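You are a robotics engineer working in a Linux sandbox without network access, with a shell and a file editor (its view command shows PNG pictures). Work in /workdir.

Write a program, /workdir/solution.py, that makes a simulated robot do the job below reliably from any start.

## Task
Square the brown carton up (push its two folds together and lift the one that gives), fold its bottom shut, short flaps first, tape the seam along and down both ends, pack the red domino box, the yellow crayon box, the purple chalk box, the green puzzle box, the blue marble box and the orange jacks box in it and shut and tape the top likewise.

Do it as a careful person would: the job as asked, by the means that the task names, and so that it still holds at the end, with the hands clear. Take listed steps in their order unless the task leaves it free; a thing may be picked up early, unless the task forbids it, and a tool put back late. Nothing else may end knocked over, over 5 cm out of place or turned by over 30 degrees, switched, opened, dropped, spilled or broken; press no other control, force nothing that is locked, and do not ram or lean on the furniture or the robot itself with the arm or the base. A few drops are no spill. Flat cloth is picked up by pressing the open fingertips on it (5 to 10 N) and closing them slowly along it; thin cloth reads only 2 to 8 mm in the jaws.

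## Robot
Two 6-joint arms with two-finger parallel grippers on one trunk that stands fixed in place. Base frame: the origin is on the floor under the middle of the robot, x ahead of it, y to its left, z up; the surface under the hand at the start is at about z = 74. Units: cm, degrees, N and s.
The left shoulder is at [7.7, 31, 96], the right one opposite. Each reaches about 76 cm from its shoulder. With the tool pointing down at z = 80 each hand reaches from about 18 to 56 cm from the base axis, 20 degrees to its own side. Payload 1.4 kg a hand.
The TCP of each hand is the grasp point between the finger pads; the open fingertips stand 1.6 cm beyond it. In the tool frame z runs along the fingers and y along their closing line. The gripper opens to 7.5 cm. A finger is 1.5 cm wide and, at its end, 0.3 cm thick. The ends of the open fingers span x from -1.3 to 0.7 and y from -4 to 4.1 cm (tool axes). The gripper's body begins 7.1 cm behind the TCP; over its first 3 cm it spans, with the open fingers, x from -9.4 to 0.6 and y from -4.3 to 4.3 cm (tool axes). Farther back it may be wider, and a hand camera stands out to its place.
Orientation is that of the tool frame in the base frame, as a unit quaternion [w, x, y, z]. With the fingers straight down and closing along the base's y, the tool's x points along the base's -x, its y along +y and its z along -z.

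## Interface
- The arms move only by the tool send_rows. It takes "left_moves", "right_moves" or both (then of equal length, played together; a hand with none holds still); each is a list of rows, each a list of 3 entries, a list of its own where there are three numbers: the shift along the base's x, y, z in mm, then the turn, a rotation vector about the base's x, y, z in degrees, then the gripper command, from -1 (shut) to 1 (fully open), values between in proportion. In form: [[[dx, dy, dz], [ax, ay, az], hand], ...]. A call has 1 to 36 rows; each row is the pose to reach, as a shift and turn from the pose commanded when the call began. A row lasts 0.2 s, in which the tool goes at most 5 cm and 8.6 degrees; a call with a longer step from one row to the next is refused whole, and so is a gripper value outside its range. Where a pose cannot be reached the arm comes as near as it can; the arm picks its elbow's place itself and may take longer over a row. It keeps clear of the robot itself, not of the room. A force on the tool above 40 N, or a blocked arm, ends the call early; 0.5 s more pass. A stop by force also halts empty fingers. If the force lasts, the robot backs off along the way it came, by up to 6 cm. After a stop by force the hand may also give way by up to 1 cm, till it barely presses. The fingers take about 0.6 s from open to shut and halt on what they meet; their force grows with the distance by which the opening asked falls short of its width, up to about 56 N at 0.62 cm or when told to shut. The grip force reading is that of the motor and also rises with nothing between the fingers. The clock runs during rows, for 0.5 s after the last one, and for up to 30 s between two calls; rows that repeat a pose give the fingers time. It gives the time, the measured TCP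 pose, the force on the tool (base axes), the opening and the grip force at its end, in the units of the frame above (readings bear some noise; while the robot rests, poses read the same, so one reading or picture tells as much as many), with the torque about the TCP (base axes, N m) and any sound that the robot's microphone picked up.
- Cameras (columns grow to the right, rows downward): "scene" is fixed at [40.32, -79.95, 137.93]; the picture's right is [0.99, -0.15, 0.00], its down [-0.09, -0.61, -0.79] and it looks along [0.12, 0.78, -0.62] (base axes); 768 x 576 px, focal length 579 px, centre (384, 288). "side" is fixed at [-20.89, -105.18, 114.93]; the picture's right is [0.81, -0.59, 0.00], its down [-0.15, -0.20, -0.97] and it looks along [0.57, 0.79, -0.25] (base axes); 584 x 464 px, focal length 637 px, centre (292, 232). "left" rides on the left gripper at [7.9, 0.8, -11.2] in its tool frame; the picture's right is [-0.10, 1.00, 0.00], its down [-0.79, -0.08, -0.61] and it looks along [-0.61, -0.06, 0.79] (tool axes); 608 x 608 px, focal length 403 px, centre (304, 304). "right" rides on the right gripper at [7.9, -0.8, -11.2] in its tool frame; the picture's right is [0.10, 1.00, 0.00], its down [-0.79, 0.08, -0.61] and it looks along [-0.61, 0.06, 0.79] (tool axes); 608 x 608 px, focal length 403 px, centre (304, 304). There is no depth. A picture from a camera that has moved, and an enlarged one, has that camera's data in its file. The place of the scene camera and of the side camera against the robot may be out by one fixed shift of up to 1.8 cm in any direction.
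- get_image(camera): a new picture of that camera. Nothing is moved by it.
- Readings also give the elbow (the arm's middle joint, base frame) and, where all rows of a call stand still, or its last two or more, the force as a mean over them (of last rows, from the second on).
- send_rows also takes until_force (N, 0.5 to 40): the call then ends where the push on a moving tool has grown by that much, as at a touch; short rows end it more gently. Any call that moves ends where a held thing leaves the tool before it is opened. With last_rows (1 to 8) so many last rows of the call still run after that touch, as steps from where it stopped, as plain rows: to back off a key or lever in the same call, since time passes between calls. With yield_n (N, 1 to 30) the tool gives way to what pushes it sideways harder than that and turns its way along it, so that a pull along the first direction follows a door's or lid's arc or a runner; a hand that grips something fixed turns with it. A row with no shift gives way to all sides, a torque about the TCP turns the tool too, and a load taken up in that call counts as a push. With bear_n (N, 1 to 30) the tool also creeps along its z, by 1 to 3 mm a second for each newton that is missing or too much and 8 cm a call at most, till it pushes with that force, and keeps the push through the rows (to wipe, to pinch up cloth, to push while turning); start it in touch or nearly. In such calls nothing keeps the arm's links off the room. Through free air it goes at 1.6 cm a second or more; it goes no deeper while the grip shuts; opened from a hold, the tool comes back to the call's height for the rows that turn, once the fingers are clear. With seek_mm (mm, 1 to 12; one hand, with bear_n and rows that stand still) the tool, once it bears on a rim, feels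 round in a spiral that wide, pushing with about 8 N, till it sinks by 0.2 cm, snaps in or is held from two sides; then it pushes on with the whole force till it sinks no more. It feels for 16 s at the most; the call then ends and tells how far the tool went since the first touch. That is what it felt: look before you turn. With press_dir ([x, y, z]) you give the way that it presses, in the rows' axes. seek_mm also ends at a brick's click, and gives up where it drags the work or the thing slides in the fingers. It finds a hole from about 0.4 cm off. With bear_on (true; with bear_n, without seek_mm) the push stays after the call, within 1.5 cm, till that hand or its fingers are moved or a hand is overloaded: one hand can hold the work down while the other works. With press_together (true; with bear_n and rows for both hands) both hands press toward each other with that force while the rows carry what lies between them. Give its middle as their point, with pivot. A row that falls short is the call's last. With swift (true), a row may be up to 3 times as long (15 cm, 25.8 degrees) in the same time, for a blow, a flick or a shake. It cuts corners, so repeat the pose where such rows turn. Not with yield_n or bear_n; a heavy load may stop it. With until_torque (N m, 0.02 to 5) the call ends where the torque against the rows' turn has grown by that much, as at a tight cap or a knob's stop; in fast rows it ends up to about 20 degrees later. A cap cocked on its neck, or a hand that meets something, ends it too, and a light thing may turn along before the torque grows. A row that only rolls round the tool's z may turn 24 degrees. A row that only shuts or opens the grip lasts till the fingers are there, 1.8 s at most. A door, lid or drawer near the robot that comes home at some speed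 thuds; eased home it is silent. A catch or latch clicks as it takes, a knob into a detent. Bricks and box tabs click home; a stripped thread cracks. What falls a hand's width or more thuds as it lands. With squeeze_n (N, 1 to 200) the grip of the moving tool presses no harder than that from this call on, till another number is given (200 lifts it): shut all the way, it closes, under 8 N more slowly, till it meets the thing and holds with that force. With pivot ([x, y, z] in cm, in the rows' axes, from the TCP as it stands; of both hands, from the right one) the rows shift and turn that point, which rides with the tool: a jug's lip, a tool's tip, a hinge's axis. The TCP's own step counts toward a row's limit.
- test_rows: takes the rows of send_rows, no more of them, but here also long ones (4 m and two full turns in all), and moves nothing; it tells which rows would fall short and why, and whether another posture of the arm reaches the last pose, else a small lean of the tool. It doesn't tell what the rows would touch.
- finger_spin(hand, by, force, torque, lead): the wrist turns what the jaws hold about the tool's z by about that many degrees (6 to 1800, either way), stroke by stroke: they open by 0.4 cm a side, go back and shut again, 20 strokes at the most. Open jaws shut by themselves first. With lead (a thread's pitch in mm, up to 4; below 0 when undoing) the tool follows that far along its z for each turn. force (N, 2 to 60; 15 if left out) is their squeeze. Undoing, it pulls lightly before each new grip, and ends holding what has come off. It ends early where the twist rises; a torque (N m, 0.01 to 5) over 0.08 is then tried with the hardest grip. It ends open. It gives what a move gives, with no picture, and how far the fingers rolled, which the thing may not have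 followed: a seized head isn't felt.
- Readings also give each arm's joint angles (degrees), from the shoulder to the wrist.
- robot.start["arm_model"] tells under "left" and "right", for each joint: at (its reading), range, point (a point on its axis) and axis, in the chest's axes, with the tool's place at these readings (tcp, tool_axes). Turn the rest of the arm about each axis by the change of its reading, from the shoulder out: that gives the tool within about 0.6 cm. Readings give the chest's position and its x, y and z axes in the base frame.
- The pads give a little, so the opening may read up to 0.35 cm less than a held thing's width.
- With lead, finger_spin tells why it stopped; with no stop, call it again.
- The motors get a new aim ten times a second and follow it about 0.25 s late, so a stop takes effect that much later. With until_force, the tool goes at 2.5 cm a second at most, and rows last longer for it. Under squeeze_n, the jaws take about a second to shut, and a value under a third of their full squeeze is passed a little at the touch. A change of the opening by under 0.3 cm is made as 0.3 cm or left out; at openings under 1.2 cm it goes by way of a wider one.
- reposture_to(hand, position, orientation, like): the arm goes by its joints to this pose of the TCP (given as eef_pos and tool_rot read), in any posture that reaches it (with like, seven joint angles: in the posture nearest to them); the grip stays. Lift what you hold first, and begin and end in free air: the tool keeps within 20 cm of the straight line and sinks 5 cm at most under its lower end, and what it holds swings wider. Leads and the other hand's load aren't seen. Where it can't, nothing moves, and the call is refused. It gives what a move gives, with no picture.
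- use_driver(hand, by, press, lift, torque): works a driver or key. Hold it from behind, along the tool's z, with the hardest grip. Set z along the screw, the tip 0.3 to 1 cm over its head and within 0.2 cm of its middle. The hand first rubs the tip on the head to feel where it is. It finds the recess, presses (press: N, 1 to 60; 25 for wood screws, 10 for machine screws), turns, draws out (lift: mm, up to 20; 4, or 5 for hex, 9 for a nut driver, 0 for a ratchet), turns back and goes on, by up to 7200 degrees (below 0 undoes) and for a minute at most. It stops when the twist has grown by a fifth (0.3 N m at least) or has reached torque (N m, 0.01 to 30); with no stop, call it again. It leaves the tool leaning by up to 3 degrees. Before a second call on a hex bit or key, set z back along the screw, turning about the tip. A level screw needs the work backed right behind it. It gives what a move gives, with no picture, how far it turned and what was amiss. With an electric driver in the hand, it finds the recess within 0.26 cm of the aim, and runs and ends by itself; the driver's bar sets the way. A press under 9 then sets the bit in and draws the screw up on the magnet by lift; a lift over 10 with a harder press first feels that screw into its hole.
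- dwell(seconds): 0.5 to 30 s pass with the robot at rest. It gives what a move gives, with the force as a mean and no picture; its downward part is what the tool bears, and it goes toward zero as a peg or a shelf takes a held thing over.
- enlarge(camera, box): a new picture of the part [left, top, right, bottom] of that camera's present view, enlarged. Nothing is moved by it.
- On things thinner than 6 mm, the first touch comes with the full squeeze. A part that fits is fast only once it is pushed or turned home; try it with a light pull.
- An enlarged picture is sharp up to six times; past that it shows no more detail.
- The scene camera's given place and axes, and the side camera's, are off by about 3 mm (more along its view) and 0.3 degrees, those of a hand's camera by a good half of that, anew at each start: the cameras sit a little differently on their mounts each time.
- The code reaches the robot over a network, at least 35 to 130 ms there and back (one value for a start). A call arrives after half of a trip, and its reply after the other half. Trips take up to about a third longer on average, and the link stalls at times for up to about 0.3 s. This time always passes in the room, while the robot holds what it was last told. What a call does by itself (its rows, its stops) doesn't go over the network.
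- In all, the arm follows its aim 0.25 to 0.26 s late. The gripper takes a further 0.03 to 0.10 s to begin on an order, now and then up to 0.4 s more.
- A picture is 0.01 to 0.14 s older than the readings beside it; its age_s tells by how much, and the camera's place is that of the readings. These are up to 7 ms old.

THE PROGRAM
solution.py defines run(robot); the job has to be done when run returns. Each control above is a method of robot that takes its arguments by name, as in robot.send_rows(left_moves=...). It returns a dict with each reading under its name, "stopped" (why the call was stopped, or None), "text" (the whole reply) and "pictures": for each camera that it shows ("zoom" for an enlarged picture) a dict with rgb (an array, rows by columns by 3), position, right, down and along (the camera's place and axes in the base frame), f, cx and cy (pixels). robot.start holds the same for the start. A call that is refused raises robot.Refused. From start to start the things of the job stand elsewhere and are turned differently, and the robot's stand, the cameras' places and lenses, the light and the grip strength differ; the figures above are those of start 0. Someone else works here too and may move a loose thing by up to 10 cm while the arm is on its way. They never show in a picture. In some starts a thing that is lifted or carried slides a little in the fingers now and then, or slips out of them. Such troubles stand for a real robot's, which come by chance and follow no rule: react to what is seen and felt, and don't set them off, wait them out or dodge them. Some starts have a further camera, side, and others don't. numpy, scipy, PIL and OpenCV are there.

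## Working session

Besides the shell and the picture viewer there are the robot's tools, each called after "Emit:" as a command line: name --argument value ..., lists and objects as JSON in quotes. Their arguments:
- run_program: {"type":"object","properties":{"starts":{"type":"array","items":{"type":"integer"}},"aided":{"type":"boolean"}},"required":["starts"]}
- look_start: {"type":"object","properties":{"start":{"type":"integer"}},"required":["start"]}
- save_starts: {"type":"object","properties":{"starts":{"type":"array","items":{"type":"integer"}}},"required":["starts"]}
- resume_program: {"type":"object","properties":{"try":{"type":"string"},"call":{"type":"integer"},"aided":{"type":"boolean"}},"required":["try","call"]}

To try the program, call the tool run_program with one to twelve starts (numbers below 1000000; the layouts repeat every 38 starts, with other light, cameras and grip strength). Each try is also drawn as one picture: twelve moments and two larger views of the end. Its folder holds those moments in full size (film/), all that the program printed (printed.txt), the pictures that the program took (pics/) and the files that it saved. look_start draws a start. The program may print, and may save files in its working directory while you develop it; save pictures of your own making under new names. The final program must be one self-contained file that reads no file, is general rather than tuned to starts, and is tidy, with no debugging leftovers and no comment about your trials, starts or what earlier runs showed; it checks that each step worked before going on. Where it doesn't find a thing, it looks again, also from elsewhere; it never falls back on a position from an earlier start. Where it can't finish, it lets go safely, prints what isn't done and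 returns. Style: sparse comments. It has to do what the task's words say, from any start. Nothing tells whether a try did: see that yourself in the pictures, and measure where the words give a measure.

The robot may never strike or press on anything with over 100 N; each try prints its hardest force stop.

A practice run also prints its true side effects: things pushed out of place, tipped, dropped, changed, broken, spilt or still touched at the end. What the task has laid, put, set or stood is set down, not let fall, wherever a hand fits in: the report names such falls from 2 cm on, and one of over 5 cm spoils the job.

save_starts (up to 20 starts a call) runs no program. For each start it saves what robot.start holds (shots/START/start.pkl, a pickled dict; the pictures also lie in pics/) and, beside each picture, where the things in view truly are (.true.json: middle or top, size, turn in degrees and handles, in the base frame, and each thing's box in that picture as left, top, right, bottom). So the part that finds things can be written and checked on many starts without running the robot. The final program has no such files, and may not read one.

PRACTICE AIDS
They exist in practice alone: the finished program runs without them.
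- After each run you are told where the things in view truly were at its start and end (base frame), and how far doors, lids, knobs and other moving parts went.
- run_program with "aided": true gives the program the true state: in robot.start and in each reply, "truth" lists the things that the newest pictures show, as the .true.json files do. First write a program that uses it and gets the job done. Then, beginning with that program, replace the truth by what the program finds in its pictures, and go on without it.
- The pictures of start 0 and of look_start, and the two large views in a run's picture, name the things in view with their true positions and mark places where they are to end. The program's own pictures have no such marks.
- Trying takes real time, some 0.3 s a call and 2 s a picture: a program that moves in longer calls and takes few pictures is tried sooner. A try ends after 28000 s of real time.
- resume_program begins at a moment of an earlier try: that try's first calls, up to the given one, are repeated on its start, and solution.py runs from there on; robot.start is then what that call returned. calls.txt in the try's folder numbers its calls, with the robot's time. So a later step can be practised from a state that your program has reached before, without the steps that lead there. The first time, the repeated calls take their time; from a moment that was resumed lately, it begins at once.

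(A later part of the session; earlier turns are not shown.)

```bash
cd /workdir; cat src2/g_hand.py
```

```text
# ---------------------------------------------------------------- handling

POSTURES = np.array([aim(leaning(rot(Z, way) @ X, lean), rot(Z, spin) @ X) for lean in (0, 15, 30, 45, 60)
                     for way in range(0, 360 if lean else 1, 30) for spin in range(5, 365, 30)])
TOY_SQUEEZE, TOY_WEIGHT, GUN_WEIGHT = 18, 1.2, 4.5


def both(function, *args, **options):
    return {h: function(h, *args, **options) for h in HANDS}


def each(value):
    return {h: value for h in HANDS}


def backed(T, by=1.0):
    """The pose from which a grip is approached."""
    return shifted(T, by * (4.5 * Z - 3.5 * T[:3, 2]))


def toy_grip(size, flip, lean, along, depth):
    """The tool's pose in a toy's frame; the fingers lean away from the camera's side, and reach depth below its top."""
    R = rot(Z, flip) @ aim(leaning(X, lean), -X)
    corner = vec(0.7 if lean > 0 else -1.3, 0, 1.6)
    p = reaching((along, 0, 0), R, vec(-0.3, 0, 1.2))[:3, 3] * (1, 1, 0)
    return pose(p + Z * (max(size[2] - depth, 0.4) - (R @ corner)[2]), R)


class Handler(Lookout):
    """Takes things, puts them down and slides the carton."""

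    def clearance(self, pts, but=()):
        """How far the points keep from the things."""
        near = [(s, T) for name, (s, T) in self.things.items()
                if name not in but and np.linalg.norm(pts - T[:3, 3], axis=1).min() < (12 if name in TOYS else 40)]
        return min([s.clearance(apply(inv(T), pts)).min() for s, T in near], default=9.0)

    def in_the_way(self, shape, T):
        """Whether a thing at this pose lies where the carton needs room."""
        return any(zone.outside(apply(T, shape.rows[:, 0])).min() < 0 for zone in self.zones)

    def ease(self, hand, T, opening, but=()):
        """How well the hand can come to this grip: at least 0 if it can, and 1 with room to spare."""
        arm, stations = self.bot.arm[hand], [T, backed(T, 0.4), backed(T)]
        reach = arm.margin(T, stations[2]) - 2
        if reach < 0:
            return reach - 9
        pts = np.vstack([apply(U, outline(opening)) for U in stations[:2]])
        body = pts[np.tile(outline(opening)[:, 2] < -3, 2)]
        ease = min(1.0, reach / 8, self.clearance(pts, but) - 0.25, body[:, 2].min() - TABLE - 1.5)
        return ease if pts[:, 0].min() > TRUNK_FRONT + 5 else min(ease, arm.from_trunk(arm.ik(T)[0]) - 0.7)

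    def take(self, hand, name, plan, squeeze, width, weight):
        """Grips a thing and lifts it a little. plan() gives the grip in its frame, the opening, and the grip's skew."""
        bot, arm = self.bot, self.bot.arm[hand]
        for _ in range(5):
            grip, opening, skew = plan()
            shape, T = self.things[name]
            bot.jaws(**{hand: opening}, rows=2)
            bot.make_way(hand, T @ skew @ grip)
            bot.travel(hand, backed(T @ skew @ grip))
            bot.settle(hand, tries=1)
            seen = locate([bot.view(hand)], shape, T, 1.5, 10)
            if not seen.sure:
                self.find(name)
                continue
            self.things[name] = shape, seen.T
            if gap(seen.T, T)[0] > 1.2 or gap(seen.T, T)[1] > 8:
                continue
            goal = seen.T @ skew @ grip
            bot.move(**{hand: backed(goal, 0.5)})
            bot.settle(hand, within=0.15)
            bot.move(**{hand: goal}, step=1.0)
            bot.settle(hand, within=0.3, tries=2 * int(bot.miss(hand)[2] < 1.5))
            if np.linalg.norm(bot.miss(hand)) < 0.9:
                bot.jaws(**{hand: 0}, squeeze=squeeze, rows=7)
                if abs(bot.width(hand) - width + 0.1) < 0.5:
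                    slid_by = inv(skew) @ inv(seen.T) @ bot.read(hand)
                    arm.carry(shape, shifted(grip, (slid_by[:3, 3] - grip[:3, 3]) * (1, 0, 1)), weight)
                    self.held[hand] = name, *self.things.pop(name), opening
                    bot.move(**{hand: shifted(goal, 3.5 * Z)}, step=1.2)
                    return
                bot.jaws(**{hand: opening})
            bot.move(**{hand: backed(goal)})
            self.find(name)
        raise Failure(f"the {name} cannot be gripped")

    def release(self, hand, T, opening):
        """Lowers what the hand holds till it rests at T, and opens."""
        bot, arm = self.bot, self.bot.arm[hand]
        goal = T @ arm.grip
        bot.move(**{hand: shifted(goal, 1.5 * Z)}, step=1.5)
        bot.settle(hand, tries=2)
        bot.move(**{hand: goal}, step=0.5)
        arm.weight = 0.0
        bot.press(**{hand: -1.0 * Z}, rows=3)
        bot.press(**{hand: 0 * Z}, rows=1)
        bot.jaws(**{hand: opening}, rows=4)
        name, shape, _, _ = self.held.pop(hand)
        self.things[name] = shape, T
        arm.carry()

    def as_planned(self, name, grip, opening, skew=np.eye(4)):
        """A plan for taking a thing that holds as long as the thing stays as it is now."""
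        shape, T = self.things[name]

        def plan():
            if self.things[name][0] is not shape or (np.array(gap(self.where(name), T)) > (2.5, 10)).any():
                raise Moved(f"the {name} has moved")
            return grip, opening, skew

        return plan

    def put(self, hand, T, opening, away=None):
        bot, arm = self.bot, self.bot.arm[hand]
        goal = T @ arm.grip
        bot.make_way(hand, goal)
        bot.travel(hand, shifted(goal, 4.5 * Z), step=2.5)
        self.release(hand, T, opening)
        bot.move(**{hand: backed(goal) if away is None else shifted(goal, away)}, step=1.5)

    def find(self, name):
        if name == "gun":
            self.search(name, [GUN, *FALLEN_GUNS], HANDS[::-1])
            return
        (a, b, c), before = TOYS[name], self.where(name)
        shapes = [toy(name, size) for size in ((a, b, c), (a, c, b), (b, c, a))]
        self.search(name, shapes, HANDS if before[1, 3] > 0 else HANDS[::-1])
        shape, T = self.things[name]
        self.things[name] = shape, slid(T, (0, 0, 180 * (T[:3, 0] @ before[:3, 0] < 0)))

    def find_fallen(self, name):
        self.find(name)

    def let_go(self):
        """Eases off, sets down what the hands hold, and looks for what has slipped out of them."""
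        bot, fallen = self.bot, []
        for hand, arm in bot.arm.items():
            if hand in self.held:
                bot.jaws(**{hand: 0})
                if bot.width(hand) < 1.0:
                    name, shape, _, _ = self.held.pop(hand)
                    T = bot.read(hand) @ inv(arm.grip)
                    self.things[name] = shape, placed(T[0, 3], T[1, 3], yaw_of(T))
                    fallen.append(name)
            if hand not in self.held:
                arm.carry()
                bot.jaws(**{hand: max(bot.width(hand), 3.0 * (bot.width(hand) > 0.1))})
            arm.goal, arm.trim = bot.read(hand), np.zeros(6)
            bot.press(**{hand: 0 * Z})
        for hand in HANDS:
            bot.back_off(hand)
        for name in fallen:
            self.find_fallen(name)
        for hand, (_, _, T, opening) in list(self.held.items()):
            self.put(hand, T, opening)

    def toy_grips(self, hand, name):
        """Ways to grip the toy, the best first: their merit, the grip, the opening and the skew."""
        (shape, T), found = self.things[name], []
        size, arm = shape.size, self.bot.arm[hand]
        for twist, tilt in ((0, 0), (12, 0), (-12, 0), (0, 9), (0, -9), (12, 9), (-12, 9), (12, -9), (-12, -9)):
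            skew = pose(Z * 3 * sind(abs(tilt)), rot(Z, twist) @ rot(X, tilt))
            for flip, lean, along, depth in product((0, 180), (-15, 0, 15, 30, 42, 52), (0, -1, 1), (2.6, 1.6)):
                grip = toy_grip(size, flip, lean, along * (size[0] / 2 - 2.2), depth)
                if arm.margin(T @ skew @ grip) < 2:
                    continue
                for spare in (2.2, 1.3)[:1 + (twist == 0)]:
                    opening = min(7.5, size[1] + spare + abs(twist) / 20)
                    ease = self.ease(hand, T @ skew @ grip, opening, [name])
                    cost = abs(twist) / 30 + abs(tilt) / 20 + abs(lean) / 150 + 0.2 * abs(along) - 0.15 * (depth + spare)
                    if ease > -0.4:
                        found.append((min(ease, 0.7) * (1 if ease > 0 else 5) - cost, grip, opening, skew))
            if len(found) > 30 and max(f[0] for f in found) > 1:
                break
        return sorted(found, key=lambda f: -f[0])

    def poking(self, hand, points, but):
        """The hand's poses, all turned alike, with a shut fingertip on each of the points; or None."""
        arm = self.bot.arm[hand]
        away = unit((np.mean(points, 0) - arm.base) * (1, 1, 0))
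        for least, lean, spin in product((5, 0.5), (20, 32, 42, 50, 56, 62), (0, 80, -80)):
            R = aim(leaning(away, lean), rot(Z, spin) @ -away)
            poses = [reaching(p, R, vec(0.7 * cosd(spin), 0, 1.6)) for p in points]
            body = np.vstack([apply(T, outline(0.0)[outline(0.0)[:, 2] < -3]) for T in poses])
            if arm.margin(*poses, shifted(poses[0], 2.5 * Z)) > least:
                trunk = min(arm.from_trunk(arm.ik(T)[0]) for T in poses)
                if body[:, 2].min() > TABLE + 2 and self.clearance(body, but) > 0.8 and trunk > 1:
                    return poses
        return None

    def drag(self, paths, force):
        """Presses the fingertips down on something, and draws it along by their friction."""
        bot = self.bot
        bot.move(**{h: shifted(path[0], 1.3 * Z) for h, path in paths.items()})
        bot.settle(*paths, tries=1)
        bot.move(**{h: path[0] for h, path in paths.items()}, push={h: -force * Z for h in paths}, rows=4)
        bot.move(**{h: path[1:] + path[-1:] for h, path in paths.items()}, step=0.9)
        lags = {h: -bot.miss(h) * (1, 1, 0) for h in paths}
        bot.move(**{h: shifted(path[-1], lags[h]) for h, path in paths.items()}, rows=3)
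        bot.move(**{h: path[-1] for h, path in paths.items()}, rows=2)
        bot.move(**{h: shifted(path[-1], 4.5 * Z) for h, path in paths.items()}, push={h: 0 * Z for h in paths}, rows=5)

    def draw_near(self, name):
        """Drags a thing closer that lies beyond a grip, or a toy over onto its face if it stands on a narrow side."""
        bot, (shape, T) = self.bot, self.things[name]
        hand = min(HANDS, key=lambda h: np.linalg.norm(bot.arm[h].base - T[:3, 3]))
        home = unit((bot.arm[hand].base - T[:3, 3]) * (1, 1, 0))
        ways = [far * rot(Z, a) @ home for far in (9, 6) for a in (0, 25, -25, 50, -50)]
        if name in TOYS and shape.size != TOYS[name]:
            ways = [side * (shape.size[2] + 1) * T[:3, 1] for side in (1, -1)]
        way = max(ways, key=lambda d: min(2.0, *(self.clearance(self.corners(name) + t * d, [name]) for t in (0.5, 1))))
        top = T[:3, 3] + shape.corners[:, 2].max() * Z + (0.5 if name in TOYS else -2.2) * home
        path = self.poking(hand, [top, top + way], [name])
        expect(path, f"the {name} is out of reach")
        bot.jaws(**{hand: 0}, rows=2)
        bot.make_way(hand, path[0])
        bot.travel(hand, shifted(path[0], 4 * Z + 3 * home))
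        self.drag({hand: path}, 4 if name in TOYS else 9)
        self.things[name] = shape, shifted(T, way)
        self.find(name)

    def free_places(self, name, xs, ys, yaws, zones=(), shape=None):
        """Poses on the table for a thing, each with its distance from the others and from the zones."""
        rim, places = (shape or self.things[name][0]).rows[::2, 0], []
        for x, y, yaw in product(xs, ys, yaws):
            T = placed(x, y, yaw)
            pts = apply(T, rim)
            if self.table.inset(pts) > 1.0 and all(zone.outside(pts).min() > 0.7 for zone in zones):
                places.append((self.clearance(pts, [name]), T))
        return places

    def move_toy(self, name, places):
        """Brings a toy to the first of these places that a hand can serve."""
        for _ in range(4):
            options = sorted(((g[0] + 0.2 * (h == "left"), h, *g[1:]) for h in HANDS for g in self.toy_grips(h, name)),
                             key=lambda o: -o[0])[:40]
            choice = next(((o, T) for least in (0.7, 0) for first in (options[:8], options[8:]) for T in places()
                           for o in first if self.ease(o[1], T @ o[2], o[3], [name]) >= least), None)
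            if choice is None:
                self.draw_near(name)
                continue
            (_, hand, grip, opening, skew), target = choice
            plan = self.as_planned(name, grip, opening, skew)
            self.take(hand, name, plan, TOY_SQUEEZE, self.things[name][0].size[1], TOY_WEIGHT)
            return self.put(hand, target, opening)
        raise Failure(f"the {name} box cannot be moved")

    def approach(self, **poses):
        """Brings the hands near the carton, and makes sure that it is still where it was."""
        self.bot.make_way(*next(iter(poses.items())))
        for hand, T in poses.items():
            self.bot.travel(hand, T)
        shape, T = self.things["carton"]
        views = [self.bot.view("scene", T[:3, 3] + shape.middle * Z, 28)] + [self.bot.view(h) for h in poses]
        near, far = locate(views, shape, T, 1, 4), locate(views, shape, T, 10, 12)
        if far.fair and far.merit > near.merit - 0.05:
            if gap(T, far.T)[0] > 1.6 or gap(T, far.T)[1] > 5:
                self.things["carton"] = shape, far.T
                raise Moved("the carton has moved")

    def lay_out(self, place):
        """Drags the flat carton to a place, with its length across the robot."""
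        for _ in range(8):
            T = self.where("carton")
            turn = wrap(-90 - yaw_of(T))
            if np.linalg.norm(T[:2, 3] - place) < 2 and abs(turn) < 5:
                return
            frames = [blend(T, placed(*place, yaw_of(T) + np.clip(turn, -65, 65)), t) for t in np.linspace(0, 1, 7)]
            for bearing, ahead in ((125, 0), (100, 0), (145, 0), (100, 5), (90, 8)):
                way, off = frames[3][:3, :3].T @ rot(Z, bearing) @ X, ahead * T[0, :3] + 0.9 * Z
                paths = {h: self.poking(h, [apply(F, r * way + off) for F in frames], ["carton"])
                         for h, r in (("left", 10), ("right", -8.5))}
                if all(paths.values()):
                    break
            expect(all(paths.values()), "the hands cannot reach the carton")
            self.bot.jaws(left=0, right=0, rows=2)
            self.approach(**{h: shifted(path[0], 4.5 * Z) for h, path in paths.items()})
            self.drag(paths, 3.5)
            self.things["carton"] = FLAT, frames[-1]
            self.see_carton(reach=3, turn=12, free=HANDS)
        raise Failure("the carton does not slide")

    def fingering(self, hand, frames, normal, half, height):
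        """The hand's poses, one for each frame of the carton, with a fingertip on the middle of this face."""
        arm, top = self.bot.arm[hand], self.things["carton"][0].corners[:, 2].max()
        pts = outline(0.0) - FINGERTIP
        far = np.linalg.norm(pts, axis=1)
        middle = blend(frames[0], frames[-1], 0.5)
        choices = []
        for follow in (1.0, 0.5, 0.0)[:1 + 2 * (gap(frames[0], frames[-1])[1] > 10)]:
            poses, scores = [], []
            for T in frames:
                R = rot(Z, (1 - follow) * wrap(yaw_of(middle) - yaw_of(T))) @ POSTURES
                p = pts @ R.transpose(0, 2, 1)
                z = p[..., 2] + height
                out = -np.where((far < 2.5) & (z < top), p @ normal, 9).min(1)
                room = np.minimum(np.maximum(p @ normal + out[:, None], z - top), z)
                scores.append((room / np.minimum(far, 9).clip(1))[:, far > 2.5].min(1))
                poses.append((R, np.outer(half + out, normal) + height * Z))
            for i, score in enumerate(np.min(scores, 0)):
                if score > 0.08:
                    choices.append((min(score, 0.4), [T @ reaching(p[i], R[i]) for T, (R, p) in zip(frames, poses)]))
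        best = (-np.inf, None)
        for score, path in sorted(choices, key=lambda c: -c[0]):
            if 50 * score + 15 < best[0]:
                break
            above = shifted(path[0], 5 * Z + 2.5 * frames[0][:3, :3] @ normal)
            after = shifted(path[-1], 2.5 * frames[-1][:3, :3] @ normal)
            merit = 50 * score + min(15, arm.margin(path[0], path[-1])) - 3 * abs(path[0][2, 2] + 0.8)
            if merit > best[0] and arm.margin(above, *path) > 2:
                qs = [arm.ik(T)[0] for T in (above, *path, after)]
                room = min(self.clearance(apply(T, outline(0.0)), ["carton"]) for T in path)
                if np.abs(np.diff(qs, axis=0)).max() < 60 and min(map(arm.from_trunk, qs)) > 1:
                    best = max(best, (merit + 10 * min(0, room - 1), path), key=lambda b: b[0])
        return best[1]

    def clamp(self, normal, goal):
        """One stroke: presses the fingertips on two opposite faces and takes the carton to the goal."""
        bot, (shape, T) = self.bot, self.things["carton"]
        half = (vec(LONG, WIDE, 0) + BOARD) @ np.abs(normal)
        count = 1 + int(np.ceil(max(gap(T, goal)[1] / 23, gap(T, goal)[0] / 12, 1)))
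        frames = [blend(T, goal, t) for t in np.linspace(0, 1, count)]
        normals = {"left": normal, "right": -normal}
        paths = {h: self.fingering(h, frames, n, half, shape.middle - 0.7) for h, n in normals.items()}
        if not all(paths.values()):
            return False

        def outward(hand, i):
            return frames[i][:3, :3] @ normals[hand]

        def hands(i, out, up=0.0):
            return {h: shifted(paths[h][i], out * outward(h, i) + up * Z) for h in HANDS}

        def squeeze(i):
            push = {h: -force * outward(h, i) for h in HANDS}
            share = min(bot.arm[h].strength(paths[h][i], 1.3 * push[h]) for h in HANDS)
            return {h: share * push[h] for h in HANDS}

        force = 5 if shape.limp else (3.5 + 0.3 * half) * (1.3 if shape.roll == 90 else 1)
        bot.jaws(left=0, right=0, rows=2)
        self.approach(**hands(0, 2.5, 5))
        bot.move(**hands(0, 1.5), step=1.5)
        bot.settle(*HANDS)
        bot.move(**hands(0, 0), push=squeeze(0), rows=6)
        out, i = np.mean([bot.miss(h) @ outward(h, 0) for h in HANDS]), 0
        stations = [(k, 1.0) for k in range(1, count - 1)] + [(count - 1, t) for t in (0.5, 0.8, 1.0)]
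        for i, t in stations if abs(out) < 1.3 else []:
            lag = {h: -bot.miss(h) * (1, 1, 0) * (i == count - 1 and t > 0.5) for h in HANDS}
            goals = {h: blend(hands(i - 1, out, 0.8)[h], U, t) for h, U in hands(i, out, 0.8).items()}
            self.things["carton"] = shape, blend(frames[i - 1], frames[i], t)
            bot.move(**{h: shifted(U, lag[h]) for h, U in goals.items()}, step=1.0, turn=4,
                     push={h: (1 - t) * squeeze(i - 1)[h] + t * squeeze(i)[h] for h in HANDS})
        bot.move(**hands(i, out + 0.5), push=each(0 * Z), rows=5)
        bot.move(**{h: [hands(i, 2.5)[h], hands(i, 2.5, 5)[h]] for h in HANDS}, step=1.5)
        self.see_carton(reach=3, turn=12, free=HANDS)
        return True

    def slide(self, place, half_turn=False, within=(1.5, 4.0)):
        """Slides the carton to a place, with its length across the robot."""
        shape, T = self.things["carton"]
        turn = (120 - yaw_of(T)) % 360 - 30 if half_turn else wrap(-90 - yaw_of(T), 180)
        for count in range(10):
            T = self.where("carton")
            slack = 1 + 0.4 * np.clip(count - 3 * half_turn, 0, 3)
            if np.linalg.norm(T[:2, 3] - place) < slack * within[0] and abs(turn) < slack * within[1]:
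                self.things["carton"] = shape, T if T[1, 0] < 0 else slid(T, (0, 0, 180))
                return
            strokes = []
            for normal, most in product((X, -X, Y, -Y)[:4 if shape.roll % 180 else 2], (46, 32, 18)):
                bearing = wrap(yaw_of(T) + atand(normal[1], normal[0]) - 90)
                step = np.clip(bearing + turn, -most, most) - bearing
                if abs(bearing) < 62 and (abs(turn - step) < max(abs(turn) - 8, 0.1) or abs(turn) < within[1]):
                    strokes.append((abs(turn - step) + abs(bearing) / 10, normal, step))
            strokes.sort(key=lambda s: s[0])
            goals = [(n, placed(*(T[:2, 3] + t * (place - T[:2, 3])), yaw_of(T) + step))
                     for t in (1, 0.5) for _, n, step in strokes]
            expect(any(self.clamp(*g) for g in goals), "the hands cannot reach round the carton")
            turn -= wrap(yaw_of(self.where("carton")) - yaw_of(T))
        raise Failure("the carton does not slide")
```

```bash
cd /workdir; cat src2/h_gun.py
```

```text
# ---------------------------------------------------------------- the tape gun

TAPING_GRIP = pose(HANDLE, aim(leaning(X, 15), X))


def handle_grips():
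    """Grips from above for carrying the gun, the steadiest first."""
    for flip, lean, along in product((1, -1), (15, 28, 40, 50, 0, -15, -30, -42), (-9.5, -11.5, -14, -16.5)):
        corner = vec(0.7 if lean * flip >= 0 else -1.3, 0, 1.6)
        grip = reaching((along, HANDLE[1], 0.7), aim(leaning(X, lean), -flip * X), corner)
        if GUN.parts[0].outside(apply(grip, outline(2.2))).min() > 0.3 and grip[0, 3] > -17:
            yield grip


CARRYING_GRIPS = sorted(handle_grips(), key=lambda grip: grip[0, 3] < -16)


class Gunner(Handler):
    """Moves the tape gun, and lays tape with it."""

    def gun_grips(self, T, least=0.0, among=CARRYING_GRIPS):
        return [grip for grip in among if self.ease("right", T @ grip, 5.5, ["gun"]) >= least]

    def move_gun(self, places):
        """Carries the gun to the first of these places that one grip serves, or else to where it is easier to take."""
        now = self.where("gun")
        grips = {least: self.gun_grips(now, least) for least in (0.5, 0)}
        if not grips[0]:
            return self.draw_near("gun")

        def first(places):
            return next(((grip, T) for T in places for least in grips for grip in self.gun_grips(T, least, grips[least])), None)

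        def halfway():
            found = self.free_places("gun", (38, 44, 50), (-48, -54, -60), range(-60, 61, 20))
            found.sort(key=lambda p: abs(yaw_of(p[1]) + 25) / 10 - min(p[0], 4))
            return (T for room, T in found if room > 1.5 and gap(T, now)[1] > 15)

        choice = first(places) or first(halfway())
        expect(choice, "there is no place within reach for the tape gun")
        self.take("right", "gun", self.as_planned("gun", choice[0], 5.5), 200, 2.2, GUN_WEIGHT)
        self.put("right", choice[1], 5.5)
        self.see_gun()

    def tip_gun_over(self):
        """Pushes the gun, which stands on an edge, over onto its plate."""
        bot, (shape, T) = self.bot, self.things["gun"]
        way = -(T @ shape.frame)[:3, 2]
        path = self.poking("right", [apply(T @ shape.frame, 7.8 * Z) + 3.4 * Z], [])
        expect(path, "the fallen tape gun is out of reach")
        bot.jaws(right=0, rows=2)
        bot.make_way("right", path[0])
        bot.travel("right", shifted(path[0], 5 * Z - 2 * way))
        bot.move(right=path[0], step=1.5)
        bot.move(right=shifted(path[0], 8.5 * way), step=0.7)
        bot.move(right=shifted(path[0], 4 * way + 7 * Z))
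        self.things["gun"] = GUN, shifted(T, 8 * way)
        self.find("gun")

    def turn_gun_up(self):
        """Takes the gun, which lies hub down, by its handle and stands it on the rim of its roll."""
        (shape, now), edge = self.things["gun"], tape_gun(-100, 5)
        grips = [shape.frame @ turned(G, rot(X, 180), (0, HANDLE[1], 2.9)) for G in CARRYING_GRIPS]
        grips = [G for G in grips if self.ease("right", now @ G, 5.5, ["gun"]) >= 0]
        places = self.free_places("gun", np.arange(32, 66, 4), np.arange(-72, -30, 4), range(0, 360, 20), shape=edge)
        places.sort(key=lambda p: np.linalg.norm(p[1][:2, 3] - (45, -55)) - 3 * min(p[0], 7))
        ends = [T @ edge.frame @ inv(shape.frame) for room, T in places if room > 3]
        grip, end = next(((G, T) for least in (0.5, 0) for T in ends for G in grips[:4]
                          if self.ease("right", T @ G, 7.5, ["gun"]) >= least), (None, None))
        if grip is None:
            return self.draw_near("gun")
        self.take("right", "gun", self.as_planned("gun", grip, 5.5), 200, 2.2, GUN_WEIGHT)
        self.put("right", end, 7.5, away=Z - 7 * (end @ grip)[:3, 2])
        self.find("gun")

    def right_gun(self):
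        for _ in range(6):
            if self.things["gun"][0] is GUN:
                return
            self.turn_gun_up() if self.things["gun"][0].roll == 180 else self.tip_gun_over()
        raise Failure("the tape gun does not come to lie on its plate")

    def see_gun(self):
        seen = locate([self.bot.view("right")], GUN, self.where("gun"), 3, 15)
        if seen.sure:
            self.things["gun"] = GUN, seen.T
        else:
            self.find("gun")

    def gun_ready(self, T, least=0.0):
        return self.ease("right", T @ TAPING_GRIP, 5.5, ["gun"]) >= least and not self.in_the_way(GUN, T)

    def stage_gun(self):
        """Lays the gun out of the way, turned so that the wrist can take it for taping."""
        for _ in range(6):
            self.right_gun()
            now = self.where("gun")
            if self.gun_ready(now):
                return
            places = self.free_places("gun", np.arange(32, 66, 3), np.arange(-76, -44, 3), (10, 22, 35, -110, -125), self.zones)
            near = self.gun_home if gap(now, self.gun_home)[0] > 12 else now
            places.sort(key=lambda p: gap(p[1], near)[0] + gap(p[1], near)[1] / 8 - 3 * min(p[0], 4))
            self.move_gun(T for least in (0.9, 0.3) for room, T in places if room > 1.5 and self.gun_ready(T, least))
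        raise Failure("the tape gun cannot be laid ready")

    def return_gun(self):
        if self.gun_home is None:
            return
        for _ in range(6):
            self.right_gun()
            off = gap(*(T @ pose((-4, -1, 0)) for T in (self.where("gun"), self.gun_home)))
            if off[0] < 2 and off[1] < 10:
                return
            self.move_gun([self.gun_home])
        raise Failure("the tape gun is not back in its place")

    def pick_gun(self):
        def plan():
            if self.things["gun"][0] is not GUN or not self.gun_ready(self.where("gun")):
                raise Moved("the tape gun has moved")
            return TAPING_GRIP, 5.5, np.eye(4)

        self.take("right", "gun", plan, 200, 2.2, GUN_WEIGHT)
        self.sit_gun(self.bot.arm["right"].grip)

    def rest_gun(self):
        self.put("right", *self.held["right"][2:])
        self.see_gun()

    def sit_gun(self, grip):
        self.bot.arm["right"].carry(GUN, grip, GUN_WEIGHT, apply(inv(grip), ROLLER))

    def see_gun_held(self):
        """Sees how the gun, held upright, sits between the pads."""
        bot, arm = self.bot, self.bot.arm["right"]
        views = [bot.view("right")]
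        tool = bot.read("right")
        guess = tool @ inv(arm.grip)
        views.append(bot.view("scene", guess[:3, 3], 20))

        def slip(T, x):
            return nudged(tool, x) @ inv(tool) @ T

        def fit(x, z, turn):
            start = slip(guess, vec(x, 0, z, 0, turn, 0))
            return Sighting(views, GUN, start, (1.2, 0.8, 0.5, 0.3, 0.2), slip, (0.5, 0.15, 0.5, 1.5, 5, 1.5))

        seen = max((fit(*x) for x in product((0, -1.2, 1.2), (0, -0.8, 0.8), (0, -7, 7, -16, 16))),
                   key=lambda s: s.share + min(s.count, 80) / 200 - 0.01 * gap(s.T, guess)[1])
        expect(seen.share > 0.5 and seen.count > 25, "the tape gun is not to be seen in the hand")
        self.sit_gun(inv(seen.T) @ tool)

    def strip(self, B, force, midway):
        """Rolls tape up the right end wall and along the seam to past its middle. B lies amid the upper hinges."""
        bot, arm, u = self.bot, self.bot.arm["right"], B[:3, 0]
        wall, top, aside = LONG + BOARD + 0.9, 1.3, 0.0

        def roller_at(x, z, tilt):
            down, axle = leaning(-u, tilt), np.cross(u, Z)
            R = np.column_stack([down, np.cross(axle, down), axle])
            return reaching(apply(B, (x, aside, z)), R, ROLLER) @ arm.grip

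        def go(x, z, tilt=12, push=(0, 0), step=0.6, rows=2, steer=0.6):
            nonlocal aside
            pushes = {"right": push[0] * u + push[1] * Z, "left": bot.arm["left"].push[2] * Z - 0.6 * push[0] * u}
            bot.move(right=roller_at(x, z, tilt), push=pushes, step=step, turn=4, rows=rows)
            at = apply(inv(B), bot.tip("right"))
            aside = np.clip(aside - steer * at[1], -2, 2)
            return at

        def up_the_wall():
            go(wall + 2.5, -6.2, step=1.5, steer=0)
            bot.settle("right")
            bot.heard = ""
            edge, ahead = go(wall, -6.2, push=(-1, 0))[0], 0.0
            for z, share in ((-6.4, 0.6), (-6.4, 1), (-4.6, 1), (-3, 1), (-1.6, 1), (-0.5, 0.9), (top - 0.9, 0.7)):
                at = go(np.clip(edge, wall - 2, wall + 2), z - ahead, push=(-share * force, share * (z < 0)))
                if at[2] > 0:
                    break
                edge, ahead = at[0], np.clip(ahead + 0.7 * (at[2] - z) * (z > -6), -1, 2)
                expect(abs(edge - wall) < 2.5, "the roller is not on the carton's wall")
            return edge

        bot.travel("right", roller_at(wall + 6, -5, 12), step=2.5)
        self.see_gun_held()
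        for shift in (0, 1.5, -3):
            B, aside = B @ pose(shift * Y), 0.0
            edge = up_the_wall()
            if "rip" in bot.heard:
                go(edge - 0.2, top + 1.1, push=(-0.5, 0))
                go(edge - 2.1, top + 0.9)
                at = go(edge - 2.1, top, push=(-1, -force - 1), rows=5)
                for x, tilt in ((8.5, 15), (6.5, 15), (4.5, 15), (2, 22), (0, 25), (-2, 25)):
                    expect(at[2] > -1.5, "the roller is not on the carton")
                    if x == 2:
                        midway()
                    rips = bot.heard.count("rip")
                    at = go(x, np.clip(at[2], top - 1, top + 1), tilt, push=(-1.5, -force - 3))
                    force = min(force + (bot.heard.count("rip") == rips), 8)
                go(at[0], at[2], 30, steer=0, rows=4)
                go(at[0], at[2] + 4, 35, steer=0, step=1)
                go(8, 10, 30, step=2, steer=0)
                break
            go(edge, -1, steer=0)
            go(edge + 2.5, -1, steer=0, step=1)
        go(19, 7, 20, step=2, steer=0)
        self.see_gun_held()

    def tape_seen(self, B, views):
        """How far tape runs from the top's right edge: down the end wall, and along the seam."""
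        runs = []
        for way, normal, length in ((-Z, X, 7), (-X, Z, 21.5)):
            steps = np.arange(0.8, length, 0.5)
            line = apply(B, (LONG + BOARD) * X + steps[:, None, None] * way + np.outer((-4.5, -1.1, 1.1, 4.5), Y))
            taped = np.zeros(len(steps), bool)
            for view in views:
                if unit(apply(inv(B), view.T[:3, 3]) - LONG * X) @ normal > 0.15:
                    pixels = view.project(line)
                    tint = np.log(view.sample(view.rgb, pixels) + 0.01) @ (1, 0, -1)
                    card = np.where(view.sample(view.free, pixels[:, ::3]) > 0.99, tint[:, ::3], 9).min(1)
                    middle = np.where(view.sample(view.free, pixels[:, 1:3]) > 0.99, tint[:, 1:3], 0).max(1)
                    taped |= (middle > card + 0.2) & (card > 0.1)
            bare = ~(taped[:-1] | taped[1:])
            runs.append(steps[np.append(bare, True).argmax()])
        return runs
```

```bash
cd /workdir; sed -n 1,320p src2/i_job.py
```

```text
# ---------------------------------------------------------------- the job

LYING, UPRIGHT = carton(-180, 90, SHUT, OPEN), carton(90, 90, SHUT, OPEN)
LYING_PLACE = vec(48.6, -18.5)
# the angles at which the near, the short and the far upper flaps may be left standing
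FLAP_STATES = [(0, 0, 0), (0, 30, 0), (0, 65, 0), (0, 75, 12), (0, 80, 28), (0, 85, 42), (0, 88, 53), (25, 88, 53), (42, 88, 42),
               (53, 88, 53), (90, 90, 90)]
# where in the carton each toy's inner lower edge is set down
SLOTS = {"red": (-5, 1.5, 0.7), "yellow": (-5, -2.1, 1.4), "purple": (5, -2.1, 1.4), "green": (5, 1.5, 0.7),
         "blue": (0, -1.7, 3.4), "orange": (0, 1.5, 4.3)}


class Job(Gunner):
    """The steps of the job."""

    inside, effort, flap_states = dict.fromkeys(TOYS, 0.0), 7, FLAP_STATES[:1]

    def make_room(self):
        """Chooses the place to work at, and clears it and the carton's way there."""
        edge = max(next((x for x in range(10, 50) if self.table.inset([(x, y, TABLE)]) > 0), 32) for y in (-8, -20))
        self.spot = vec(np.clip(edge + 11, 43, 49), -13)
        self.landing, self.berth = self.spot + (0, 0.8 * (self.spot[0] - 43)), vec(max(self.spot[0], 47), -24)
        start, end = self.where("carton"), placed(*self.berth, -90)
        self.zones = [block((-20 - 1.5 * t, 20 + 2.5 * t), (-13.5, 13.5), (-1, 9), None, blend(start, end, t))
                      for t in np.linspace(0, 1, 5)]
        self.zones.append(block((-17, 20), (-14.5, 16), (-1, 9), None, placed(*self.spot, -90)))
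        if self.in_the_way(*self.things["gun"]):
            self.stage_gun()
        for name in sorted(TOYS, key=lambda n: self.where(n)[0, 3]):
            if self.in_the_way(*self.things[name]):
                self.move_toy(name, lambda: self.waiting_places(name))
        self.zones = self.zones[-2:]

    def waiting_places(self, name):
        places = self.free_places(name, np.arange(24, 66, 3), np.arange(-4, 42, 3), (-60, -20, 20, 90), self.zones)
        base = self.bot.arm["left"].base
        places.sort(key=lambda p: max(45, np.linalg.norm(p[1][:3, 3] - base)) / 8 - min(p[0], 4.5) + abs(p[1][1, 0]))
        return [T for room, T in places[:60] if room > 1]

    def see_sleeve(self, guess, angles, reach):
        """Finds the carton on its long wall, and the angle of its end walls; the guess is for the lower wall's middle."""
        def attempt(views, angle, T, reach):
            return locate(views, carton(0, angle), T @ pose((WIDE * cosd(angle), 0, 0)), reach, 2 * reach)

        self.bot.stand_back(apply(guess, carton(0).corners[::3]))
        views = [self.bot.view("scene", guess[:3, 3] + 6 * Z, 30)]
        seen = max((attempt(views, a, guess, reach) for a in angles), key=lambda s: s.merit)
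        for step in (6, 3, 1):
            wall = seen.shape.wall
            T = seen.T @ pose((-WIDE * cosd(wall), 0, 0))
            others = [attempt(views, a, T, 0.5) for a in (wall - step, wall + step) if a > 1]
            seen = max([seen] + others, key=lambda s: s.merit)
        self.things["carton"] = seen.shape, seen.T
        if not seen.sure:
            self.see_carton([carton(0, a) for a in (2, 25, 50, 70, 90, 110)], reach=4, free=HANDS)
        return self.things["carton"][0].wall

    def square(self):
        """Holds the left fold, and lifts the right one up and over, far enough for the creases to take."""
        beyond = 140
        for least in (89, 89, 87, 85, 85):
            shape, T = self.things["carton"]
            wall = self.see_sleeve(T @ pose((-WIDE * cosd(shape.wall), 0, 0)), (2, 25, 50, 70, 90), 3)
            if least <= wall <= 98:
                return
            if wall < 8:
                self.things["carton"] = FLAT, self.where("carton")
                self.lay_out(self.berth)
            elif wall > 78:
                beyond += 0.6 * (91 - wall)
            self.raise_fold(beyond)
        raise Failure("the carton does not stay square")

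    def raise_fold(self, beyond):
        bot, (shape, T) = self.bot, self.things["carton"]
        C = T @ pose((-WIDE * cosd(shape.wall), 0, 0))
        u, v = C[:3, 0], C[:3, 1]
        flat, stay, low, slack, floor = shape.wall < 8, 0.0, 0.0, 0.0, 0.0

        def finger(x, z, lean):
            return reaching(apply(C, (x, 0, z)), aim(leaning(u, lean), -v))

        def holding(out=0.0, up=0.0):
            return finger(stay - 11 - out, low + up, 42)

        def fold_at(angle, lean=28):
            deep = np.interp(angle, (2, 30), (0, 1))
            T = finger(LONG + 2 * WIDE * cosd(angle) + 0.5 * deep + slack, floor + 2 * WIDE * sind(angle), lean)
            return shifted(T, T[:3, 2] * (0.3 + 1.2 * deep))

        def squeeze(force):
            return {"left": force * u - 3 * Z, "right": -force * u}

        beside = finger(28.5, 1.2, 28) if flat else shifted(fold_at(shape.wall), 2 * u)
        bot.jaws(left=0, right=0, rows=2)
        self.approach(left=holding(1.5, 6), right=shifted(beside, 4.5 * Z))
        bot.move(left=holding(1.5, 1.2), right=beside, step=1.5)
        bot.settle(*HANDS)
        if flat:
            bot.move(left=holding(1.5), right=finger(28.5, 0, 28), push=each(-3 * Z), rows=3)
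            floor, low = bot.miss("right")[2], bot.miss("left")[2]
            bot.move(right=finger(28.5, floor + 0.3, 28), push={"right": 0 * Z}, rows=2)
            bot.settle("right", within=0.15)
            bot.move(left=holding(), right=finger(26, floor + 0.3, 28), push=squeeze(4), rows=4)
            bot.press(**squeeze(9))
            stay, slack = bot.miss("left") @ u, bot.miss("right") @ u
            expect(abs(slack - stay) < 3, "the fingers have missed the carton's folds")
            bot.move(left=holding(), right=finger(26 + slack, floor + 2.8, 28), step=0.7)
            bot.press(**squeeze(18), rows=6)
            bot.press_together(28, rows=self.effort)
        else:
            bot.move(left=holding(1.5), push={"left": -3 * Z}, rows=3)
            bot.move(left=holding(), right=fold_at(shape.wall), rows=4)
        for angle, force in ((20, 17), (30, 14), (45, 8), (60, 4), (75, 2), (88, 2)):
            if angle > shape.wall:
                bot.move(right=fold_at(angle), push=squeeze(force if flat else min(force, 9)), step=1.0)
                if flat and angle == 45 and (bot.miss("right") - bot.miss("left")) @ u > 0.8:
                    self.effort = 11
                    bot.move(right=fold_at(4), step=1.0)
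                    raise Failure("the folds do not give")
                expect(np.linalg.norm(bot.miss("right")) < 4, "the fold does not rise")
        bot.move(right=fold_at(97, 45), push={"right": -2 * u - 2 * Z}, step=1)
        bot.press(right=-1.5 * u - 9 * Z)
        bot.move(left=[holding(2, 1), holding(7, 5), holding(16, 10)], push={"left": 0 * Z})
        for angle, lean, force in ((110, 40, 8), (122, 30, 6), (beyond, 20, 6)):
            bot.move(right=fold_at(min(angle, beyond), lean), push={"right": -u - force * Z}, step=1.0)
        bot.robot.dwell(seconds=6)
        bot.move(right=[fold_at(a, 25) for a in (125, 110, 95) if a < beyond], push={"right": -2 * Z}, step=1.5)
        bot.move(right=[shifted(fold_at(80, 25), 2 * u + Z), shifted(fold_at(80, 25), 5 * (u + Z))], push={"right": 0 * Z})
        self.things["carton"] = carton(0), shifted(C, -3 * u)

    def tumble(self, offset, after, place, quarter=90):
        """Clamps the end walls between three fingertips, lifts the carton and rolls its near side up."""
        bot, (before, T) = self.bot, self.things["carton"]
        start = T @ pose(before.middle * Z + offset)
        end = placed(*place, -90) @ pose(after.middle * Z, rot(X, -quarter)) @ pose(offset)
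        corners = apply(inv(start) @ T, before.corners)
        low = min((corners @ rot(X, -a)[2]).min() for a in np.linspace(0, quarter, 7))
        lifted = [shifted(F, (TABLE + 1.8 - low - F[2, 3]) * Z) for F in (start, end)]
        frames = [start] + [blend(*lifted, t) for t in np.linspace(0, 1, 7)] + [end]

        def grip(tilt, spin):
            toward = rot(X, -spin) @ Y
            return reaching(-(LONG + 0.3) * X, aim(X * cosd(tilt) + toward * sind(tilt), toward), vec(-1.3, 0, 1.6))

        def merit(G):
            room = min(self.clearance(apply(F @ G, outline(6.0)), ["carton"]) for F in (start, end))
            return min(bot.arm["left"].margin(*(F @ G for F in frames)) / 6, room, 2.5) + (start @ G)[2, 2] / 9

        G = max((grip(*angles) for angles in product((16, 22, 29, 35), (20, 28, 35, 43, 50))), key=merit)
        expect(merit(G) > 0, "the left hand has no room beside the carton")

        def hands(F, out, up=0.0):
            u, v = F[:3, 0], np.cross(Z, F[:3, 0])
            R = aim(leaning(-u, 45), -v * cosd(15) + (Z - u) * sind(15) * sind(45))
            right = reaching(F[:3, 3] + u * (LONG + 0.3 + out) + up * Z, R, vec(0.7, 0, 1.6))
            return {"left": shifted(F @ G, up * Z - out * u), "right": right}

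        def squeeze(F):
            return {"left": 6.3 * F[:3, 0], "right": -6.3 * F[:3, 0]}

        bot.jaws(left=5.6, right=0, rows=2)
        self.approach(**hands(start, 4, 2))
        bot.move(**hands(start, 1.2))
        bot.settle(*HANDS)
        bot.move(**hands(start, 0), push=squeeze(start), rows=6)
        out = (bot.miss("right") - bot.miss("left")) @ start[:3, 0] / 2
        expect(abs(out) < 1.5, "the fingers have missed the carton's end walls")
        for part in np.split(np.array(frames[1:-1]), (1, 3, 5)):
            bot.move(**{h: [hands(F, out)[h] for F in part] for h in HANDS}, push=squeeze(part[-1]), step=1, turn=3.5)
            if (bot.miss("right") - bot.miss("left")) @ part[-1][:3, 0] < -2.5:
                bot.move(**hands(part[-1], 4.5, 1), push=each(0 * Z), rows=5)
                raise Failure("the carton has slipped out of the hands")
        bot.move(**hands(end, out, -0.3), step=0.6)
        bot.move(**hands(end, 1.5, -0.3), push=each(0 * Z), rows=6)
        bot.move(**hands(end, 4.5, 2))
        self.see_carton([after, before], placed(*place, -90), 3, 8, HANDS)
        expect(self.things["carton"][0] is after, "the carton has not turned over")

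    def set_on_end(self, after):
        """Pinches the upper long flap of the lying carton, and rolls the carton onto its far end."""
        if self.things["carton"][0].roll:
            self.slide(LYING_PLACE, within=(1.4, 5))
        place = self.landing
        bot, arm, (before, T) = self.bot, self.bot.arm["left"], self.things["carton"]
        far, near = before.corners[:, 1].max(), before.corners[:, 1].min()
        pivots = T @ pose(far * Y), placed(*place, -90) @ pose(-(WIDE + BOARD) * Y)
        frames = [shifted(blend(*pivots, t * t), min(1.5, 9 * t, 9 - 9 * t) * Z) @ pose(R=rot(X, -90 * t)) @ pose(-far * Y)
                  for t in np.linspace(0, 1, 10)]

        def pinch(x, lean, deep):
            R = aim(Y * cosd(lean) + X * sind(lean), Y * sind(lean) - X * cosd(lean))
            return reaching((x, near + deep, 2 * WIDE + 1.5 * BOARD), R, vec(-0.3, 0, 1.2))

        def before_edge(G):
            raised = G @ pose(R=rot(X, 14 * np.sign(G[2, 1])))
            return shifted(raised, (near - 2.4 - G[1, 3]) * Y - X)

        def merit(G):
            room, q = before.clearance(apply(G, outline(3.0))).min(), arm.ik(T @ before_edge(G))[0]
            margins = [arm.margin(T @ G) + 8, arm.margin(frames[-1] @ shifted(G, -4.5 * Y)), 4 * arm.from_trunk(q),
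                       4 * arm.from_trunk(arm.ik(T @ G)[0])]
            return min(*margins, 6, 30 * room - 9) + G[1, 3] - near - abs(G[0, 3]) / 2

        G = max((pinch(*p) for p in product((1, 0, -2, -4), (45, 52, 60, 68), (2.6, 3.2, 4))), key=merit)
        clear = before_edge(G)
        bot.jaws(left=4.5, rows=2)
        self.approach(left=T @ clear)
        bot.settle("left")
        bot.move(left=T @ G, step=1.2)
        bot.settle("left", tries=1)
        bot.jaws(left=0, squeeze=30, rows=6)
        held = 0.1 < bot.width("left") < 1.2
        if held:
            bot.move(left=[F @ G for F in frames[1:]] + [shifted(frames[-1] @ G, -0.2 * Z)], step=1.2, turn=4)
        bot.jaws(left=3.5)
        bot.move(left=frames[-1] @ shifted(G, clear[:3, 3] - G[:3, 3]) if held else T @ clear, step=1.5)
        self.see_carton([after, before], placed(*place, -90), 3, 8, HANDS)
        expect(self.things["carton"][0] is after, "the carton has not come to stand")

    def stand(self):
        shape = self.things["carton"][0]
        if shape.roll == 0:
            if abs(shape.wall - 90) > 8:
                self.square()
            self.set_on_end(carton(-90))

    def upper(self, near, short, far):
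        """The standing carton's shape, with these angles of the flaps that are up."""
        if self.things["carton"][0].roll < 0:
            shape = carton(-90, 90, (near, short, far, short), OPEN)
        else:
            shape = carton(90, 90, SHUT, (far, short, near, short))
        shape.flaps = near, short, far
        return shape

    def hinges(self):
        shape, T = self.things["carton"]
        return shifted(T, (shape.middle + HINGE - 0.1) * Z)

    def spread_long_flaps(self, most):
        """Bends both long flaps outward, so that the short ones can pass between them."""
        bot, B = self.bot, self.hinges()
        u, v = B[:3, 0], B[:3, 1]

        def inside(hand, angle, up=0.0):
            s = bot.arm[hand].side
            p = apply(B, (-1.5 * s, -s * (WIDE - 0.8 + 6 * sind(angle)), 5.7 * cosd(angle) + up))
            return reaching(p, aim(leaning(s * u, 40), -s * u))

        bot.jaws(left=0, right=0, rows=2)
        self.approach(**both(inside, -20, 5))
        bot.settle(*HANDS, tries=2)
        bot.move(**both(inside, -20), step=1.5)
        force = 2.0
        for angle in np.linspace(0, most, 4):
            bot.move(**both(inside, angle), push={"left": -force * v, "right": force * v}, step=0.8, rows=3)
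            force = np.clip(force + 0.8 + 0.75 * (bot.miss("left") - bot.miss("right")) @ v, 1, 9)
        bot.move(**both(inside, -10), push=each(0 * Z), step=1)
        bot.move(**both(inside, -10, 5))
        self.see_carton(free=HANDS)

    def fold_short_flaps(self, most):
        for spread in (0, 16, 26):
            if spread:
                self.spread_long_flaps(spread)
            if self.push_short_flaps(most):
                return self.see_carton([self.upper(0, 65, 0)], reach=3)
            self.see_carton([self.upper(0, short, 0) for short in (0, 25)], reach=4, turn=10, free=HANDS)
        raise Failure("the short flaps do not fold")

    def push_short_flaps(self, most):
        """Pushes them in against each other; tells whether they went."""
        bot, B = self.bot, self.hinges()
        u = B[:3, 0]

        def inward(hand, angle):
            return bot.arm[hand].side * u * cosd(angle) - Z * sind(angle)

        def on_flap(hand, angle, off=0.5, radius=5.8):
            s = bot.arm[hand].side
            p = apply(B, (-s * LONG, 0, -BOARD)) + radius * inward(hand, angle - 90) - off * inward(hand, angle)
            return reaching(p, aim(leaning(s * u, np.interp(angle, (0, 45, 90, 135), (56, 40, 32, 22))), -s * u))

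        bot.jaws(left=5, right=5, rows=2)
        self.approach(**both(on_flap, 0, 4))
        bot.settle(*HANDS)
        bot.move(**both(on_flap, 0))
        force = 2.0
        for angle in [*range(12, most, 16), most]:
            bot.move(**both(on_flap, angle), push={h: force * inward(h, angle) for h in HANDS}, step=1)
            lags = [-bot.miss(h) @ inward(h, angle) for h in HANDS]
            if np.mean(lags) > 1.6 or max(lags) > 2.8:
                break
            force = np.clip(force + 1.5 * np.mean(lags) + 0.3, 1, 8)
        back = [a for a in (90, 60) if a < angle] or [angle]
        bot.move(**{h: [on_flap(h, a) for a in back] for h in HANDS}, push=each(0 * Z), step=1.5)
        bot.move(**(both(on_flap, 30, 2, 9) if angle > 70 else both(on_flap, 0, 3, 7)))
        return angle > 100

    def fold_far_flap(self, ajar):
        """Both hands pinch it at its root and turn it in; the right hand ends pressing it down."""
        bot, B = self.bot, self.hinges()
        u, v = B[:3, 0], B[:3, 1]

        def pinch(hand, angle, radius, x=5.8, lean=32, beyond=0.0, back=0.0, off=0.0, tilt=None):
            s = bot.arm[hand].side
            R = rot(u, angle if tilt is None else tilt) @ aim(leaning(s * u, lean), -s * u)
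            p = apply(B, (-s * x, WIDE + beyond, 0)) + rot(u, angle) @ (radius * Z + off * v)
            return reaching(p - back * R[:, 2], R)

        def end_grip(angle, back=0.0):
            return pinch("left", angle, 5.5, x=8.2, lean=74, back=back)

        def pin(angle, off):
            return pinch("right", angle, 5.0, x=1.5, lean=45, off=off, tilt=5)

        def turn_in(first):
```

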